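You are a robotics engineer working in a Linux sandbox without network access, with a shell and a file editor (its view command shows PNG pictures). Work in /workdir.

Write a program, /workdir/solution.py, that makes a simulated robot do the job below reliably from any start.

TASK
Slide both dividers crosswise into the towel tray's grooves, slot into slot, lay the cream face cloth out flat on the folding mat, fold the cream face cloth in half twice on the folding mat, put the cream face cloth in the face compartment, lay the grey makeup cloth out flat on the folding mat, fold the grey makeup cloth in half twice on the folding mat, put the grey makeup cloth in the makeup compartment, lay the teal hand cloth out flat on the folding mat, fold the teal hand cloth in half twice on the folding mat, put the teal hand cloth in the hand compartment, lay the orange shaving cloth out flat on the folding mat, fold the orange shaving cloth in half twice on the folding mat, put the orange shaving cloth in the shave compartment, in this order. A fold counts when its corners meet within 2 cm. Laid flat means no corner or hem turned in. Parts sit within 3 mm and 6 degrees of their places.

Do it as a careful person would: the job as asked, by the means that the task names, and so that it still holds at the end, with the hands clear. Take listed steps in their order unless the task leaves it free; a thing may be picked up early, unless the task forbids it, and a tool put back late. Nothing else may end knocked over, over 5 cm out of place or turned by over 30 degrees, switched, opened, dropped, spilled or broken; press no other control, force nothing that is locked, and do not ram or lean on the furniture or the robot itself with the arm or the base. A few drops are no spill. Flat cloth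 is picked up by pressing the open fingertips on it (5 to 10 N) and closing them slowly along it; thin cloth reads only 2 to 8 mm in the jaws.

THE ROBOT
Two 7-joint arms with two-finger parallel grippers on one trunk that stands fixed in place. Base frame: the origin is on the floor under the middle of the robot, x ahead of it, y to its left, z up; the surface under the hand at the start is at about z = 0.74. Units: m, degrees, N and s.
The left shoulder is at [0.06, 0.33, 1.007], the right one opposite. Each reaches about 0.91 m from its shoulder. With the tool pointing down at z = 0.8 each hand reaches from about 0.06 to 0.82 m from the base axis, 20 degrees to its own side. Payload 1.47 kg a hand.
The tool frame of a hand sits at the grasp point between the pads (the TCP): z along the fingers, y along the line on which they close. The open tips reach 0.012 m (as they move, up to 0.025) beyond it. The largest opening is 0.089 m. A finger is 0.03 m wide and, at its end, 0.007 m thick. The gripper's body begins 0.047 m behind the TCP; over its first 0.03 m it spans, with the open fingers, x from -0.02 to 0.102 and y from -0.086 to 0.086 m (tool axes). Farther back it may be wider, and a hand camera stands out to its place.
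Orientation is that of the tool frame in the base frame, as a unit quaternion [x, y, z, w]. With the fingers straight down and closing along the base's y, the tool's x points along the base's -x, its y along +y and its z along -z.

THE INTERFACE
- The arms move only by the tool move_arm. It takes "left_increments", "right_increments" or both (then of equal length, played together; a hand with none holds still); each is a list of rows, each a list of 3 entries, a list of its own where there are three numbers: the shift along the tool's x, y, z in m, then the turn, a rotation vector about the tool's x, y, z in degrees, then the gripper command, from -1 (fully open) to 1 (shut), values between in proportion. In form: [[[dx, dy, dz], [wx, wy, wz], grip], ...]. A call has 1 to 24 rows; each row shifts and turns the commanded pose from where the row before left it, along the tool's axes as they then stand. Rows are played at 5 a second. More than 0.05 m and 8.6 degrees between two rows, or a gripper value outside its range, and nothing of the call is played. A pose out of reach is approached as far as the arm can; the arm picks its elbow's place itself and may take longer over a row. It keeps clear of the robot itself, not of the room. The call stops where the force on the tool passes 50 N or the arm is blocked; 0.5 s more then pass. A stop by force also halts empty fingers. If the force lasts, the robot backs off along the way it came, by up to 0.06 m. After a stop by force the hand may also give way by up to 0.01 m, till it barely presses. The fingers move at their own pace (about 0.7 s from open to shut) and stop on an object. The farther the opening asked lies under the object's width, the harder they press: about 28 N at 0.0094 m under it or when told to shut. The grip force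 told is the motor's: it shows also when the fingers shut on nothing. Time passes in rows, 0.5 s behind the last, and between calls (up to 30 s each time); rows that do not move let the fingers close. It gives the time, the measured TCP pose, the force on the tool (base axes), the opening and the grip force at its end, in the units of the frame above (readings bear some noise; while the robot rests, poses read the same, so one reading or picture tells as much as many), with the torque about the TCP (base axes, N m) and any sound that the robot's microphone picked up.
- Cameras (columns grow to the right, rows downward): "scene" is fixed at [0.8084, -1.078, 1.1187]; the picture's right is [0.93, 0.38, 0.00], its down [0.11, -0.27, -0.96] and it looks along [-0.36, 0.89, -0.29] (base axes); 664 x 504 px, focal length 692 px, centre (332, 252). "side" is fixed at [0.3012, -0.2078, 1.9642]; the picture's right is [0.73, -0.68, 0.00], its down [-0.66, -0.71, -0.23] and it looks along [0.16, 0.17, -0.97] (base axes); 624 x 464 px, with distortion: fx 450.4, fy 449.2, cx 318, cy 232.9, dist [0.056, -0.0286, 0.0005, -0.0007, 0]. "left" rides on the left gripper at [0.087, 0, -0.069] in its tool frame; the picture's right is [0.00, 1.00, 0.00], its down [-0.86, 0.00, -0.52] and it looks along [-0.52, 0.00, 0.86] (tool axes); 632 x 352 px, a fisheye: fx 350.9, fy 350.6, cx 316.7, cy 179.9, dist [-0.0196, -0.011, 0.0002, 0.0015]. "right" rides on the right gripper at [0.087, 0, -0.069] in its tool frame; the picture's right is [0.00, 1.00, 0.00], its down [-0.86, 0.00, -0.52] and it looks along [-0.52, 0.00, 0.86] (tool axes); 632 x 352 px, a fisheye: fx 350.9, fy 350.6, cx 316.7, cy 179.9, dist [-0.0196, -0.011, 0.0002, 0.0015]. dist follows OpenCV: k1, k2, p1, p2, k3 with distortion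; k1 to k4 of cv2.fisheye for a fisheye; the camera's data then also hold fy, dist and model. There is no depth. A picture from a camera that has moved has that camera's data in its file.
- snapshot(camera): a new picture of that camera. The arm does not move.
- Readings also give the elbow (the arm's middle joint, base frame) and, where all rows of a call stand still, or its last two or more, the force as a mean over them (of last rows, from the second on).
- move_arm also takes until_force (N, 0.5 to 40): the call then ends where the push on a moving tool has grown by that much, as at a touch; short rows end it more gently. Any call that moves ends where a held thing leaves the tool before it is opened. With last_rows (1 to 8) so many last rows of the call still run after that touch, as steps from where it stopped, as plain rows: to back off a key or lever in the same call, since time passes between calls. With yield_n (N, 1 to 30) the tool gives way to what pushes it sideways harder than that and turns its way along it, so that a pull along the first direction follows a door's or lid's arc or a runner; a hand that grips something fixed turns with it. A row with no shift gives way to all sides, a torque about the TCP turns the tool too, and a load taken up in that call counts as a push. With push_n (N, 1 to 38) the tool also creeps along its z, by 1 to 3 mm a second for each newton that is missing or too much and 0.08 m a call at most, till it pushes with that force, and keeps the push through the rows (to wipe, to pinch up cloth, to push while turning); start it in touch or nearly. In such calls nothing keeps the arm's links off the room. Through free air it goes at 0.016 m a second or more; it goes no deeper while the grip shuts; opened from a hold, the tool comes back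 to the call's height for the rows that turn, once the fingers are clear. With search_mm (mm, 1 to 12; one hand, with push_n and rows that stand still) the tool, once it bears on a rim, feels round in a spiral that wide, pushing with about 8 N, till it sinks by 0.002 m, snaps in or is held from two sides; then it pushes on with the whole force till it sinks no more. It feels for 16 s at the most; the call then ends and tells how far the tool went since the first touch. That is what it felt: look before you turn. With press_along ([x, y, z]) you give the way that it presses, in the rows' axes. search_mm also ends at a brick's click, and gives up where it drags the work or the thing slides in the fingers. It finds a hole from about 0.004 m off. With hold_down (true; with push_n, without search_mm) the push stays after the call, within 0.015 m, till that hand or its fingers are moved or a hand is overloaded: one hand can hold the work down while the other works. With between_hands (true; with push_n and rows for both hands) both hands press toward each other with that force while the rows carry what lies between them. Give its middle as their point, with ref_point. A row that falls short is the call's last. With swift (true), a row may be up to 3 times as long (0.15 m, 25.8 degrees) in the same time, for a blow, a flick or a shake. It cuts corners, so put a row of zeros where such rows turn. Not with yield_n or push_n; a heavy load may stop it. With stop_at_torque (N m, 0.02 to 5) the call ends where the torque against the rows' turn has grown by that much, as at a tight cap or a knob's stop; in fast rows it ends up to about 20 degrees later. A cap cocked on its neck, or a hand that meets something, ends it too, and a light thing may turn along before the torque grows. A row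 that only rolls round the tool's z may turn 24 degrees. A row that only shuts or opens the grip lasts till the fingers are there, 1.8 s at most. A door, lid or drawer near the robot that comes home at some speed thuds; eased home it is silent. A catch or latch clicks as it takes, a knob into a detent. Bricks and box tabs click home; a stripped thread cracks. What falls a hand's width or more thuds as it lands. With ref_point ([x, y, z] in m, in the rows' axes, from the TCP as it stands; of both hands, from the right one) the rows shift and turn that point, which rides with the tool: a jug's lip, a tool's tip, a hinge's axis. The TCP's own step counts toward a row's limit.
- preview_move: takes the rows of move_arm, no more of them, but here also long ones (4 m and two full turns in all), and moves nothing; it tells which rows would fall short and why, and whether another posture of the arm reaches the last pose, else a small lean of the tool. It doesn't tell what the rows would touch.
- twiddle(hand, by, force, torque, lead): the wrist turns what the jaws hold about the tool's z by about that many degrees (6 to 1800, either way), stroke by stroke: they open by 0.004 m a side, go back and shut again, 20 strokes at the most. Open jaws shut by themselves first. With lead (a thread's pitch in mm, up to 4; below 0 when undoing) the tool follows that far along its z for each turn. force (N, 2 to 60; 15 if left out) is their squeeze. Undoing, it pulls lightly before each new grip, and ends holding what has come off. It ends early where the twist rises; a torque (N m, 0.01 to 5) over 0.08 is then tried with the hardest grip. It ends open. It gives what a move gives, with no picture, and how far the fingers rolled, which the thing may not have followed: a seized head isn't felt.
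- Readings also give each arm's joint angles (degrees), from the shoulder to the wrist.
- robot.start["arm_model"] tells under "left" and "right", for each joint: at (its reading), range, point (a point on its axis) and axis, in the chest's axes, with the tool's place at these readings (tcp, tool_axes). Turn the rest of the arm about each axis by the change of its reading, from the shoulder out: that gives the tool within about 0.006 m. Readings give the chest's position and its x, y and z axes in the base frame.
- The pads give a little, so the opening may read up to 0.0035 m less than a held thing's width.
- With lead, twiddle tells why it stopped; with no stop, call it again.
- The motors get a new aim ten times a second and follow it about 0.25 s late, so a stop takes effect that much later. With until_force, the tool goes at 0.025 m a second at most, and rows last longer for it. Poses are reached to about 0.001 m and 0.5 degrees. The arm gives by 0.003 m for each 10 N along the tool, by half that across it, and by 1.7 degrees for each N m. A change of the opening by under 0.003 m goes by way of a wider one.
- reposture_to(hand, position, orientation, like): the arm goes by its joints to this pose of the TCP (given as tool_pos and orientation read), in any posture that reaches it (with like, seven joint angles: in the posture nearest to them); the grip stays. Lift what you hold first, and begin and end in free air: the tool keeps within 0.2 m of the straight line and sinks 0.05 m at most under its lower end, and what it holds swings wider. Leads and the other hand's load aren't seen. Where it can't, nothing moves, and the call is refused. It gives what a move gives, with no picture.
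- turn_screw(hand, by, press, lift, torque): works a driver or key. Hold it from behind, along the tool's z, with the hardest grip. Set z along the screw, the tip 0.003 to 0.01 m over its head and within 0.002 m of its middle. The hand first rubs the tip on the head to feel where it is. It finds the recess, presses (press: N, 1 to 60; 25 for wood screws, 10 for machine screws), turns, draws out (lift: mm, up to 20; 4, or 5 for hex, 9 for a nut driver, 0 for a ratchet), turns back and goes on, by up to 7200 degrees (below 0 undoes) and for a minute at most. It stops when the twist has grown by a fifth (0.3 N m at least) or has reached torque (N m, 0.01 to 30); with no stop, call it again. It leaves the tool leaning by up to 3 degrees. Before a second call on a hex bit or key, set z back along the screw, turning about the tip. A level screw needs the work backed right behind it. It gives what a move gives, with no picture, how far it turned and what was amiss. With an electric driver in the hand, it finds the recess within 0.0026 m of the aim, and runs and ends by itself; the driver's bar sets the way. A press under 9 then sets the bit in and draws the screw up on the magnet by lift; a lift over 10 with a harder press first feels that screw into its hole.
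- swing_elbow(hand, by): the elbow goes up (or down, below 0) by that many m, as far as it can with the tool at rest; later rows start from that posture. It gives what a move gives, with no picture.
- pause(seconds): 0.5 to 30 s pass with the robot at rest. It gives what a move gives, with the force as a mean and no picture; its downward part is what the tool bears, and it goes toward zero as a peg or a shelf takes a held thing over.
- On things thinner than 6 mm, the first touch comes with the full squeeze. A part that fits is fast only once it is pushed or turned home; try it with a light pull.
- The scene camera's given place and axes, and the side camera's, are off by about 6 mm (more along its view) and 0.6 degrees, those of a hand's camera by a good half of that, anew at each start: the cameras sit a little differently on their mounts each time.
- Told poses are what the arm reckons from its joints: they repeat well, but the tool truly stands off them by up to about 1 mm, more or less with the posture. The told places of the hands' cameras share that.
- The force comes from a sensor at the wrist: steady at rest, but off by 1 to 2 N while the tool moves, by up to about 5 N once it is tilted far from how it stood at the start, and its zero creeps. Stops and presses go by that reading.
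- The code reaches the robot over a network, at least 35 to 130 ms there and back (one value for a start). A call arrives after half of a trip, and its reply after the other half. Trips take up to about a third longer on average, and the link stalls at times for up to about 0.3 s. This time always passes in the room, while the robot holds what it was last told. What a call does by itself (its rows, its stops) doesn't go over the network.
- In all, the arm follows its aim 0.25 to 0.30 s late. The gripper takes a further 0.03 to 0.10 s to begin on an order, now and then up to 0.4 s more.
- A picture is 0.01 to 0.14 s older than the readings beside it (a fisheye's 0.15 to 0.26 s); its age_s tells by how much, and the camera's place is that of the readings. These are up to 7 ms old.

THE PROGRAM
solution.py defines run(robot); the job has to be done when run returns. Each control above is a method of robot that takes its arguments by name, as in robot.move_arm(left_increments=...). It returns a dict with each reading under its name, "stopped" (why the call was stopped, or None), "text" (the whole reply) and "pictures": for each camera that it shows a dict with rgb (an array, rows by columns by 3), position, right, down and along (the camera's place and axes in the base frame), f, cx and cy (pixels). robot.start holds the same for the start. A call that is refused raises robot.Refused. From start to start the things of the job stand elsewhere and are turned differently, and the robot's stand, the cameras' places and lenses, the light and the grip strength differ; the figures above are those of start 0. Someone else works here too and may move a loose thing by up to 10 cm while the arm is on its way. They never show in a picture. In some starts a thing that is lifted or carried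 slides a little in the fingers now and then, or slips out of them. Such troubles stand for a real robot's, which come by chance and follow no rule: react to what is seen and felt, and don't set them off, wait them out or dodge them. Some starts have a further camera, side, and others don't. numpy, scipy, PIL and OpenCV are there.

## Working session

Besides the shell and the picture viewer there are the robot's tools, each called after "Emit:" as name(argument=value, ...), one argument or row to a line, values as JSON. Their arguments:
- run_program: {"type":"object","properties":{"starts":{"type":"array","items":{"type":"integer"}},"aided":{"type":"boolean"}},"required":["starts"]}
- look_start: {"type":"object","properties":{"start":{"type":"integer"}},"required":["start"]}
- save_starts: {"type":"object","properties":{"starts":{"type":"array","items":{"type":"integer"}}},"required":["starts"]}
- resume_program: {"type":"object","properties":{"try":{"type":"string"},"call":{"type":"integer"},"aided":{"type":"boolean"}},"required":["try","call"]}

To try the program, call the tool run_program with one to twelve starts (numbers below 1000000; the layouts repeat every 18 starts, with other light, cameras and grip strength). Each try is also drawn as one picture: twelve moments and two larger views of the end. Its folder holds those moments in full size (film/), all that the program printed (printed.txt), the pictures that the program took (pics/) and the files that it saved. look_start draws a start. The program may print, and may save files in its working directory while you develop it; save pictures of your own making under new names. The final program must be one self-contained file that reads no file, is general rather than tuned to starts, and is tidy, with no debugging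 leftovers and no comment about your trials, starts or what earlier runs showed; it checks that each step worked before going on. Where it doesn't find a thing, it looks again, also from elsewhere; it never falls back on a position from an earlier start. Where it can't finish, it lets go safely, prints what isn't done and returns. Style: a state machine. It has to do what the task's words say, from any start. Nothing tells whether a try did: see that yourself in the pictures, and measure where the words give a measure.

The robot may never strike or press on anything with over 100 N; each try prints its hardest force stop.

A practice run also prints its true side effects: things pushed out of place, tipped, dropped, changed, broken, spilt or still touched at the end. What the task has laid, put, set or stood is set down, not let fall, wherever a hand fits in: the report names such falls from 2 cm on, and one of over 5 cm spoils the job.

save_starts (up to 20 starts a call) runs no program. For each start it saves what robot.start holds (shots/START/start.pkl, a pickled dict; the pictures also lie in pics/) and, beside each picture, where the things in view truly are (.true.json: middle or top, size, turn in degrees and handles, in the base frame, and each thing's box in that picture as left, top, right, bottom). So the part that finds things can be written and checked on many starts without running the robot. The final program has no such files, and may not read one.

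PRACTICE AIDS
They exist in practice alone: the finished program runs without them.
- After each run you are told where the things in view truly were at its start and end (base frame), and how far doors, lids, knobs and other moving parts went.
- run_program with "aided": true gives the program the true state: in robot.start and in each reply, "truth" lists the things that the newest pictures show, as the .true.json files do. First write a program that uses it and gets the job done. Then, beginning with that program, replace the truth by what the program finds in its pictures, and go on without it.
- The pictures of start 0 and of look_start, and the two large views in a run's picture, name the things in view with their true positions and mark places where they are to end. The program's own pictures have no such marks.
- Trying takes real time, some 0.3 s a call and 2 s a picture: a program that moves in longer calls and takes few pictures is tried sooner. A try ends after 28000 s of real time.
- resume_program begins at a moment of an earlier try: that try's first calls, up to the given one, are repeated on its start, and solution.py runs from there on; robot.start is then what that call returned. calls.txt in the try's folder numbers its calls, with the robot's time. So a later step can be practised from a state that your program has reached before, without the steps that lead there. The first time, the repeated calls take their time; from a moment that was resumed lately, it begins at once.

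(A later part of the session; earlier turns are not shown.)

```bash
cd /workdir; cat src/d_eyes.py src/e_outline.py; cat t35.py; cat src/q.py src/dev.py; cat ed.py lint.py
```

```text
def gripper_parts(width):
    """Convex bodies, in the tool frame, around the pads, the knuckles and, last, the rest of the hand."""
    def body(*sections):
        return np.array([(x, y, z) for xs, ys, z in sections for x in xs for y in ys])

    tip, half = tip_reach(width) + 0.002, width / 2
    waist = ((-0.017, 0.017), (half - 0.002, half + 0.017), tip - 0.042)
    pad = body(((-0.013, 0.013), (half - 0.002, half + 0.009), tip), waist)
    knuckle = body(waist, ((-0.020, 0.020), (half - 0.008, half + 0.025), tip - 0.055))
    palm = body(*[((-0.05, 0.11), (-0.08, 0.08), z) for z in (-0.04, -0.35)])
    return pad, pad * [1, -1, 1], knuckle, knuckle * [1, -1, 1], palm


def table_grid(z):
    return Grid((0.55, 0.0), (0.5, 0.95), z, 0.005)


class Eyes:
    """Takes pictures with the hand cameras and keeps the places of the mat and the tray up to date."""

    def __init__(self, robot, hands):
        self.robot, self.hands = robot, hands
        self.white, self.mount = {}, {hand: np.zeros(6) for hand in HANDS}
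        self.slabs, self.table = {}, None

    def snap(self, hand):
        picture = self.robot.snapshot(camera=hand)["pictures"][hand]
        if hand not in self.white:
            colours = picture["rgb"].reshape(-1, 3)
            self.white[hand] = np.median(colours[colours.min(1) >= np.percentile(colours.min(1), 80)], 0)
        view = View(picture, self.white[hand], self.mount[hand])
        view.hand = hand
        for owner in HANDS:
            for part in gripper_parts(self.hands.width(owner))[:-1 if owner == hand else None]:
                view.hide(self.hands.rotation(owner).apply(part) + self.hands.reading[owner + "_tool_pos"])
        return view

    def look(self, *cameras, **poses):
        """Brings the hands to the poses and returns a view for each of the cameras."""
        self.hands.travel(**poses)
        return [self.snap(hand) for hand in cameras]

    def update(self, name, views, afresh=False):
        """Measures the mat or the tray, near its last place or else anywhere; tells whether it was found."""
        fits = [] if afresh else [fit_slab(self.slabs[name], name, views)]
        if afresh or fits[0][0] > 0.003:
            half, z = SLABS[name]
            grid = table_grid(z)
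            rgb = composite(views, grid)
            centre, yaw = likeliest(grid, shows(rgb, *SURFACES[name]) - 0.5 * shows(rgb, "table", "divider"), half)
            fits += [fit_slab(Slab(centre, wrap(yaw + turn, 180), half, z), name, views) for turn in (0, 90)]
        misfit, slab = min(fits, key=lambda fit: fit[0])
        found = misfit < (0.007 if self.mount["right"].any() else 0.016)
        if found:
            self.slabs[name] = slab
        return found

    def calibrate(self, views):
        """Finds how the cameras sit on the hands, so that all views agree on the mat and the tray."""
        def apply(x):
            self.mount = {"left": x[:6], "right": x[6:12]}
            self.slabs = {name: slab.placed(*p) for (name, slab), p in zip(self.slabs.items(), x[12:].reshape(2, 3))}
            for view in views:
                view.seat(self.mount[view.hand])

        def misfit(x):
            apply(x)
            return np.concatenate([border_misfit(view, self.slabs[name], sides) for view, name, sides in borders]
                                  + [x[:12] * np.tile(np.repeat([0.3, 0.17], 3), 2)])

        x = np.concatenate([self.mount[hand] for hand in HANDS] + [np.r_[s.centre, s.yaw] for s in self.slabs.values()])
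        for reach in (0.012, 0.004):
            borders = [(view, name, border_pixels(view, slab, name, reach))
                       for view in views for name, slab in self.slabs.items()]
            x = optimize.least_squares(misfit, x, loss="soft_l1", f_scale=0.0005, ftol=1e-4,
                                       x_scale=np.r_[np.full(12, 0.001), [0.001, 0.001, 0.2] * 2]).x
            apply(x)

    def mark_table(self):
        """Marks the work area round the mat; it begins where the mat or the tray does, whichever is nearer."""
        mat, tray = self.slabs["mat"], self.slabs["tray"]
        ahead = direction(wrap(mat.yaw, 90))
        near = min(s.centre @ ahead - np.abs(s.axes @ ahead) @ s.half for s in (mat, tray)) - 0.002
        self.table = Slab(mat.centre + ahead * (near + 0.3 - mat.centre @ ahead), heading(ahead), (0.3, 0.7), TABLE_Z)

    def spot_dividers(self, views):
        """The rough centre and yaw of the dividers that stand outside the tray."""
        grid = table_grid(0.772)
        rgb = composite(views, grid)
        free = (self.slabs["tray"].outside(grid.xy) > 0.005) & (self.table.outside(grid.xy) < 0)
        return likeliest(grid, shows(rgb, "divider", "tray", "cream") & (tones(rgb)[..., 0] < -0.8) & free, (0.17, 0.03))

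    def silhouette(self, colour, views, grid):
        """Where every view that sees the spot shows the cloth of this colour, and where no view sees.

        Overexposed, the cream cloth looks like the table, so glare on the mat or in the tray counts as cream.
        In the tray the lower layers lie in shadow, so brightness counts for little there."""
        evening = 0.8 if self.slabs["tray"].outside(grid.frame.centre) < 0 else 0
        may_glare = (colour == "cream") & (np.min([slab.outside(grid.xy) for slab in self.slabs.values()], 0) < -0.004)
        mask = unseen = True
        for view in views:
            rgb = cv2.GaussianBlur(view.sample(grid.points), (3, 3), 0)
            glare = may_glare & shows(rgb, "table") & (rgb.max(-1) > 0.93 * view.glare)
            evened = rgb / rgb.mean(-1, keepdims=True) ** evening
            mask &= grid.snug(shows(rgb, colour) | glare, evened) | np.isnan(rgb[..., 0])
            unseen &= np.isnan(rgb[..., 0])
        unseen |= self.table.outside(grid.xy) > 0
        return grid.blob(mask & ~unseen, 0.013), unseen

    def cloth(self, colour, views, centre, half=0.3, z=MAT_Z + 0.002):
        """The outline of a cloth near a place, or None."""
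        grid = Grid(centre, half, z, half / 240)
        mask, unseen = self.silhouette(colour, views, grid)
        if grid.area(mask) < 0.004:
            return None
        cut = grid.xy[unseen & (cv2.dilate(mask.astype(np.uint8), grid.disc(0.006)) > 0)]
        return Outline(grid.outline(mask), grid.area(mask), grid.xy[mask].mean(0), cut)


def top_hem(view, corner, along, outward, z, first):
    """A point and the direction of the innermost straight step down in brightness that runs toward a corner, or None."""
    way, across, slopes = np.arange(first, first + 0.036, 0.001), np.arange(-0.036, 0.014, 0.0005), np.linspace(-0.3, 0.3, 25)
    offsets = across + slopes[:, None, None] * (way - way.mean())[:, None]
    points = corner + way[:, None, None] * along + offsets[..., None] * outward
    rgb = view.sample(lifted(points.reshape(-1, len(across), 2), z)).reshape(*offsets.shape, 3)
    light = np.log(rgb @ np.median(np.nan_to_num(rgb[:, :, 0], nan=1), (0, 1)) ** 3).mean(1)
    fine, coarse = (ndimage.gaussian_filter1d(light, width, order=1) for width in (1.5, 6))
    steps = np.nan_to_num(np.minimum(coarse - fine, -fine))
    found = np.flatnonzero((steps.max(0) > 0.018) & (steps.max(0) == ndimage.maximum_filter1d(steps.max(0), 9)))
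    if not len(found):
        return None
    return corner + way.mean() * along + across[found[0]] * outward, along + slopes[steps[:, found[0]].argmax()] * outward


def top_corner(view, corner, ways, z):
    """The corner of a folded cloth's top layer, near that of its outline, from which the hems run two ways; or None."""
    for first in (0.02, 0.005):
        hems = [top_hem(view, corner, along, -inward, z, first) for along, inward in (ways, ways[::-1])]
        if None in hems:
            return None
        corner = meeting(*hems[0], *hems[1])
    return corner


def top_edges(view, centre):
    """The long straight streaks near a place that, seen from above, have the colour of a standing divider."""
    grid = Grid(centre, 0.25, DIVIDER_Z)
    brightness, red, yellow = np.moveaxis(np.nan_to_num(tones(cv2.GaussianBlur(view.sample(grid.points), (3, 3), 0))), -1, 0)
    ridge = cv2.morphologyEx(red - 0.45 * yellow, cv2.MORPH_TOPHAT, grid.disc(0.017))
    points, edges = grid.xy[(ridge > 0.09) & (brightness < -0.6) & (red > 0.13) & (red < 0.42)], []
    for _ in range(7):
        if len(points) < 300:
            break
        offsets = np.round((points[::3] - centre) @ direction(np.arange(0, 180, 0.5)) / 0.002).astype(int) + 200
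        votes = ndimage.uniform_filter1d(np.array([np.bincount(o, minlength=401) for o in offsets.T], float), 3)
        angle, offset = np.unravel_index(votes.argmax(), votes.shape)
        across = np.abs((points - centre) @ direction(angle / 2) - (offset - 200) * 0.002)
        line, points = points[across < 0.005], points[across > 0.015]
        middle, along = line.mean(0), np.linalg.eigh(np.cov(line.T))[1][:, 1]
        way = np.sort((line - middle) @ along)
        streak = max(np.split(way, np.flatnonzero(np.diff(way) > 0.025) + 1), key=np.ptp)
        if len(np.unique(streak // 0.002)) > 70:
            edges.append(Slab(middle + along * streak[[0, -1]].mean(), heading(along), (np.ptp(streak) / 2, 0), DIVIDER_Z))
    return edges


def read_labels(view, tray):
    """Which quarter of the tray bears which word, as signs along the tray's axes."""
    def pattern(ink):
        strokes = (np.diff(1 * (ink > 0.5)) > 0).sum(1)
        rows, columns = np.nonzero((ink > 0.5) & (ndimage.median_filter(strokes, 5) >= 0.3 * strokes.max())[:, None])
        if len(rows) < 20:
            raise Trouble("the tray's labels can't be read")
        crop = cv2.resize(ink[rows.min():rows.max() + 1, columns.min():columns.max() + 1], (96, 16),
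                          interpolation=cv2.INTER_AREA)
        crop = cv2.GaussianBlur(crop, (0, 0), 1.5)
        return unit((crop - crop.mean()).ravel()), np.log((np.ptp(columns) + 1) / (np.ptp(rows) + 1))

    words = [pattern(cv2.putText(np.zeros((120, 500), np.uint8), word.upper(), (20, 80), cv2.FONT_HERSHEY_TRIPLEX,
                                 2, 1, 3).astype(np.float32)) for word in COMPARTMENTS.values()]
    quarters, inks = [np.array(q) for q in ((1, 1), (1, -1), (-1, 1), (-1, -1))], []
    for quarter in quarters:
        red = view.sample(Grid(tray.at(quarter * (tray.half / 2 - 0.002)), 0.07, FLOOR_Z, yaw=tray.yaw).points)[..., 0]
        red = np.nan_to_num(red, nan=np.nanmedian(red))[::-1, ::-1].copy()
        ink = 1 - red / cv2.morphologyEx(red, cv2.MORPH_CLOSE, np.ones((11, 11)))
        inks.append(np.clip(ink / np.percentile(ink, 99), 0, 1))
    best = None
    for turn in range(4):
        scores = np.array([[seen @ word - 0.5 * abs(shape - word_shape) for word, word_shape in words]
                           for seen, shape in (pattern(np.rot90(ink, turn)) for ink in inks)])
        order = optimize.linear_sum_assignment(-scores.T)[1]
        total = scores[order, range(4)].sum()
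        if best is None or total > best[0]:
            best = total, order
    return {word: quarters[i] for word, i in zip(COMPARTMENTS.values(), best[1])}


class Corner:
    """A pointed place of an outline: its tip, the directions of its two legs, and how much it looks like a hem's corner."""

    def __init__(self, points, index):
        def leg(sign):
            run = points[(index + sign * np.arange(4, 120)) % len(points)]
            way = unit(run[20:26].mean(0) - run[:6].mean(0))
            stray = np.abs((run - run[:26].mean(0)) @ left_of(way)) > 0.0015 + 0.08 * 0.001 * np.arange(len(run))
            return run[:26].mean(0), way, 0.001 * (4 + np.r_[stray, True].argmax())

        (a, self.back, self.back_length), (b, self.on, self.on_length) = leg(-1), leg(1)
        self.index, self.inward = index, unit(self.back + self.on)
        self.angle = (heading(self.back) - heading(self.on)) % 360
        sharp = meeting(a, self.back, b, self.on)
        blunt = distance(sharp, points[index])
        self.tip = sharp if blunt < 0.006 else points[index]
        self.merit = (np.exp(-((self.angle - 88) / 26) ** 2) / (1 + (blunt / 0.006) ** 2)
                      * np.sqrt(min(self.back_length, 0.08) * min(self.on_length, 0.08)) / 0.08)


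class Outline:
    """The outline of a cloth as seen from above; cut holds the points where it runs out of sight."""

    def __init__(self, points, area, centre, cut):
        self.points, self.area, self.centre, self.cut = points, area, centre, cut

    def corners(self):
        ahead, behind = np.roll(self.points, -14, 0) - self.points, self.points - np.roll(self.points, 14, 0)
        turn = wrap(np.degrees(np.arctan2(*ahead.T[::-1]) - np.arctan2(*behind.T[::-1])))
        tips = np.flatnonzero((turn > 32) & (turn == ndimage.maximum_filter1d(turn, 31, mode="wrap")))
        return [Corner(self.points, i) for i in tips
                if not len(self.cut) or np.linalg.norm(self.cut - self.points[i], axis=1).min() > 0.008]

    def farthest(self, way):
        return self.points[(self.points @ way).argmax()]

    def border(self, place, way):
        """Where the line through a place leaves the outline in a direction."""
        return self.points[((self.points - place) @ way - 3 * np.abs((self.points - place) @ left_of(way))).argmax()]

    def tips(self, yaw):
        """The corners of the layers that stick out at the near left of a folded cloth."""
        near = self.points[np.linalg.norm(self.points - self.farthest(direction(yaw + 135)), axis=1) < 0.04]
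        return [near[(near @ direction(yaw + turn)).argmax()] for turn in (110, 135, 160)]

    def stretch(self, first, last):
        return self.points[np.arange(first, first + (last - first) % len(self.points) + 1) % len(self.points)]

    def quadrangle(self):
        """The corners, counter-clockwise, of the four lines that fit the outline best, and its farthest stray from them."""
        centre, size, yaw = cv2.minAreaRect(self.points.astype(np.float32))
        local = Slab(centre, yaw, size, 0).local(self.points)
        tips = [int((local @ signs).argmax()) for signs in ((1, 1), (-1, 1), (-1, -1), (1, -1))]
        normals, offsets, stray = [], [], 0.0
        for first, last in zip(tips, np.roll(tips, -1)):
            side = self.stretch(first, last)
            if len(side) < 40:
                return self.points[tips], np.inf
            normals.append(np.linalg.eigh(np.cov(side[8:-8].T))[1][:, 0])
            offsets.append(side[8:-8].mean(0) @ normals[-1])
            stray = max(stray, np.abs(side @ normals[-1] - offsets[-1]).max())
        corners = np.array([np.linalg.lstsq([normals[k - 1], normals[k]], [offsets[k - 1], offsets[k]])[0]
                            for k in range(4)])
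        return corners, max(stray, *(np.linalg.norm(self.points - c, axis=1).min() for c in corners))


from lib import *
from st import f
C=cache('tray',f='cache2.pkl'); rows=[]
for o in C:
    E=Eyes.__new__(Eyes); E.slabs={k:Slab(*v) for k,v in o['slabs'].items()}; E.mark_table(); v=o['views'][0]; c=o['c'][:,:2]
    cl=E.cloth(o['item'],[v],c[3],.14,FLOOR_Z+.012); tips=cl.tips(0); top=top_corner(v,tips[1],(direction(0),direction(-90)),FLOOR_Z+.022)
    if top is None: print('none',o['name']); continue
    t=(np.array(tips)-top)*1e3; P=np.vstack([t,[0,0]]); c=(c-c[3])*1e3
    rows.append((extent(c),extent(P),np.linalg.norm(np.ptp(P,axis=0)),extent([*P,(t[:,0].min(),-2),(0,t[:,1].max())]),o['name'],c,t))
for r in sorted(rows,key=lambda r:r[0]):
    if r[0]>17.5 or r[2]>17: print(r[4],*[f'{x:.1f}' for x in r[:4]],''.join(map(f,r[5][:3])),'tips',''.join(map(f,r[6])))
A=np.array([r[:4] for r in rows if r[0]<27]); print(len(A),(A[:,1:]-A[:,:1]).mean(0),(A[:,1:]-A[:,:1]).std(0))
np.set_printoptions(precision=4,suppress=True,linewidth=200,legacy='1.25')
import traceback
DATA=[]; T={}
class Dev(Job):
    SNAP=('held','scoop','free','f1','f2','laid'); LIMIT=900; LOOPS=4
    def true(s):
        S=s.robot
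        t=S.truth(s.item) if s.todo else None
        if not t: return ''
        if s.item in DIVIDERS:
            tr=S.truth('face compartment'); return f"{((np.array(t['centre'])-tr['top']-[.0905,-.0855,.0225])*1e3).round(1)} yaw{t['yaw']} tilt{t['tilt']} trayyaw{tr['yaw']}"
        c=np.array(t['own_corners']); m=np.array(S.truth('folding mat')['top']); d=np.sort([distance(c[i],c[j]) for i in range(4) for j in range(i)])
        return f"{((c-m)*1e3).round().astype(int).tolist()} open{t['lies_open']} top{round((t['top_z']-.743)*1e3)} d{(d*1e3).round().astype(int).tolist()}".replace(', ',',')
    def rec(s,tag,*a):
        t=s.robot.truth(s.item) if s.todo else None
        if t and 'own_corners' in t:
            DATA.append(dict(item=s.item,tag=tag,a=a,call=len(s.robot.log)-1,t=s.robot.now,c=np.array(t['own_corners'])-s.robot.truth('folding mat')['top'],top=t['top_z']-.743,open=t['lies_open'],T=dict(T),seen=None if s.corners is None else s.mat.local(s.corners),mid=t['centre'],comp=s.robot.truth(COMPARTMENTS[s.item]+' comp')['top']))
            pickle.dump(DATA,open('data.pkl','wb'))
    def note(s,*a):
        s.rec(*a)
        s.robot.say('   .',*[round(x,4) if isinstance(x,float) else x for x in a],'|',s.true() if a[0] not in ('rect','edge','box','inside','held','free','f1','f2','laid','hang','scoop','pinch') else '')
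        if s.SNAP and a[0] in s.SNAP: s.robot.snapshot(camera='right' if a[0]!='hang' else 'scene')
    def tune(s): pass
    def step(s,state):
        S=s.robot; item=s.todo[0] if s.todo else ''
        if state is State.FIND_CLOTH and not s.tries(state): s.tune()
        if S.now>s.LIMIT or os.path.exists('/workdir/STOP'): raise Trouble('dev limit')
        if item in COMPARTMENTS and max(s.tries(State.DRAW_OUT),s.tries(State.SPREAD)-3,s.tries(State.FOLD_ONCE)+2)>s.LOOPS and state is State.INSPECT: raise Trouble('dev loops')
        if item in DIVIDERS and s.tries(state)>8: raise Trouble('dev loops')
        n=super().step(state)
        keep=s.todo; s.todo=[item] if item else []; s.rec(state.name,n.name); S.say(f'@{len(S.log)-1} t={S.now:.0f}',item,state.name,'->',n.name,s.true()); s.todo=keep
        if state is State.SURVEY:
            save_eyes(s.eyes); t=S.truth('folding mat')
            if t and len(s.eyes.slabs)>1: S.say('   . cal',*[(((s.eyes.slabs[n].centre-t['top'][:2]-o)*1e3).round(1),round(s.eyes.slabs[n].yaw,2)) for n,o in (('mat',0),('tray',[.065,-.39]))])
        return n
def run(robot):
    cv2.setNumThreads(1)
    S = Spy(robot)
    try: Exp(S).run()
    except Exception: S.say(traceback.format_exc()); print('CRASH',traceback.format_exc()[-400:])
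    finally: S.dump()
def restore(s,run):
    d=pickle.load(open(f'/workdir/runs/{run}/eyes.pkl','rb')); E=s.eyes; E.white,E.mount=d['white'],d['mount']; E.slabs={k:Slab(*v) for k,v in d['slabs'].items()}; E.mark_table()
    s.quarters={'face':np.array([-1,1]),'makeup':np.array([-1,-1]),'hand':np.array([1,1]),'shave':np.array([1,-1])}
import time, os, pickle, re
START = int(re.findall(r'start(\d+)', os.getcwd())[-1]) if 'start' in os.getcwd() else 0
class Spy:
    def __init__(s, robot):
        s.r = robot; s.start = robot.start; s.Refused = robot.Refused; s.log = [('start', {}, robot.start)]; s.t0 = time.time()
        s.f = open('trace.txt', 'w'); s.T = {}; s.note(robot.start); s.now = robot.start.get('time', 0)
        if 'arm_model' not in s.start:
            s.start = dict(s.start); s.start.update(robot.pause(seconds=0.5)); s.start['arm_model'] = pickle.load(open('/workdir/shots/0/start.pkl', 'rb'))['arm_model']
    def note(s, r):
        for t in r.get('truth') or []: s.T[t['name']] = t
    def truth(s, name):
        for k, t in s.T.items():
            if name in k: return t
    def say(s, *a):
        print(*a, file=s.f, flush=True)
    def __getattr__(s, name):
        def f(**kw):
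            t = time.time()
            try: r = getattr(s.r, name)(**kw)
            except s.r.Refused as e:
                s.say('REFUSED', name, e); raise
            s.log.append((name, kw, r)); s.note(r); s.now = r.get('time', s.now)
            hs = [h for h in ('left', 'right') if h + '_increments' in kw or kw.get('hand') == h]
            ex = {k: v for k, v in r.items() if not k.startswith(('left_', 'right_', 'chest')) and k not in ('stopped', 'text', 'time', 'truth', 'pictures', 'taken') and 'joints allow' not in k}
            s.say(f"#{len(s.log)-1} {name[:4]} t={s.now} w={time.time()-t:.0f}", *[f"{k[:1] if 'incr' in k else k}={len(v) if 'incr' in k else v}" for k, v in kw.items() if k not in ('position','orientation','like')],
                  *[f"{h[0].upper()}{r[h+'_tool_pos']} F{r[h+'_force']} w{r[h+'_grip_width']} g{r[h+'_finger_force']}".replace(', ', ',') for h in hs if h+'_tool_pos' in r], (r.get('stopped') or '')[:90], ex or '')
            return r
        return f
    def dump(s):
        pickle.dump(s.log, open('log.pkl', 'wb')); print('wall', round(time.time() - s.t0), 'began', time.strftime('%H:%M:%S', time.gmtime(s.t0)))
def save_eyes(E):
    pickle.dump(dict(white=E.white,mount=E.mount,slabs={k:(s.centre,s.yaw,s.half,s.z) for k,s in E.slabs.items()}),open('eyes.pkl','wb'))
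def sub(f,a,b):
    p='/workdir/src/'+f; s=open(p).read()
    assert s.count(a)==1,(s.count(a),a[:60]); open(p,'w').write(s.replace(a,b))
def between(f,a,z,b):
    p='/workdir/src/'+f; s=open(p).read()
    assert s.count(a)==1,(s.count(a),a[:60]); i=s.index(a); j=s.index(z,i+1) if z else len(s); open(p,'w').write(s[:i]+b+s[j:])
import ast,builtins,re,sys,importlib,symtable
src=open('/workdir/solution.py').read(); import solution as S
tree=ast.parse(src)
attrs={n.attr for n in ast.walk(tree) if isinstance(n,ast.Attribute) and isinstance(n.ctx,ast.Store)}|{n.name for n in ast.walk(tree) if isinstance(n,ast.FunctionDef)}|{t.id for c in ast.walk(tree) if isinstance(c,ast.ClassDef) for n in c.body if isinstance(n,ast.Assign) for t in n.targets if isinstance(t,ast.Name)}
bad=0
for m in re.finditer(r'\b(self|hands|eyes|arm|mat|tray|cloth|State|view|grid|corner)\.(?=(\w+))',src):
    if m[2] not in attrs and m[2] not in('pkl',): print('ATTR?',m[1],m[2],src[:m.start()].count('\n')+1); bad=1
def walk(t):
    global bad
    for s in t.get_symbols():
        if s.is_global() and s.is_referenced() and not hasattr(S,s.get_name()) and not hasattr(builtins,s.get_name()) and t.get_name()!='top': print('NAME?',s.get_name(),t.get_name()); bad=1
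    for c in t.get_children(): walk(c)
walk(symtable.symtable(src,'s','exec'))
for k in re.findall(r'\bT\["(\w+)"\]',src):
    if k not in S.T: print('T?',k); bad=1
for st in S.State:
    if st.name!='DONE' and not hasattr(S.Job,st.name.lower()): print('STATE?',st); bad=1
print('BAD' if bad else 'built ok',src.count('\n'),'lines')
```

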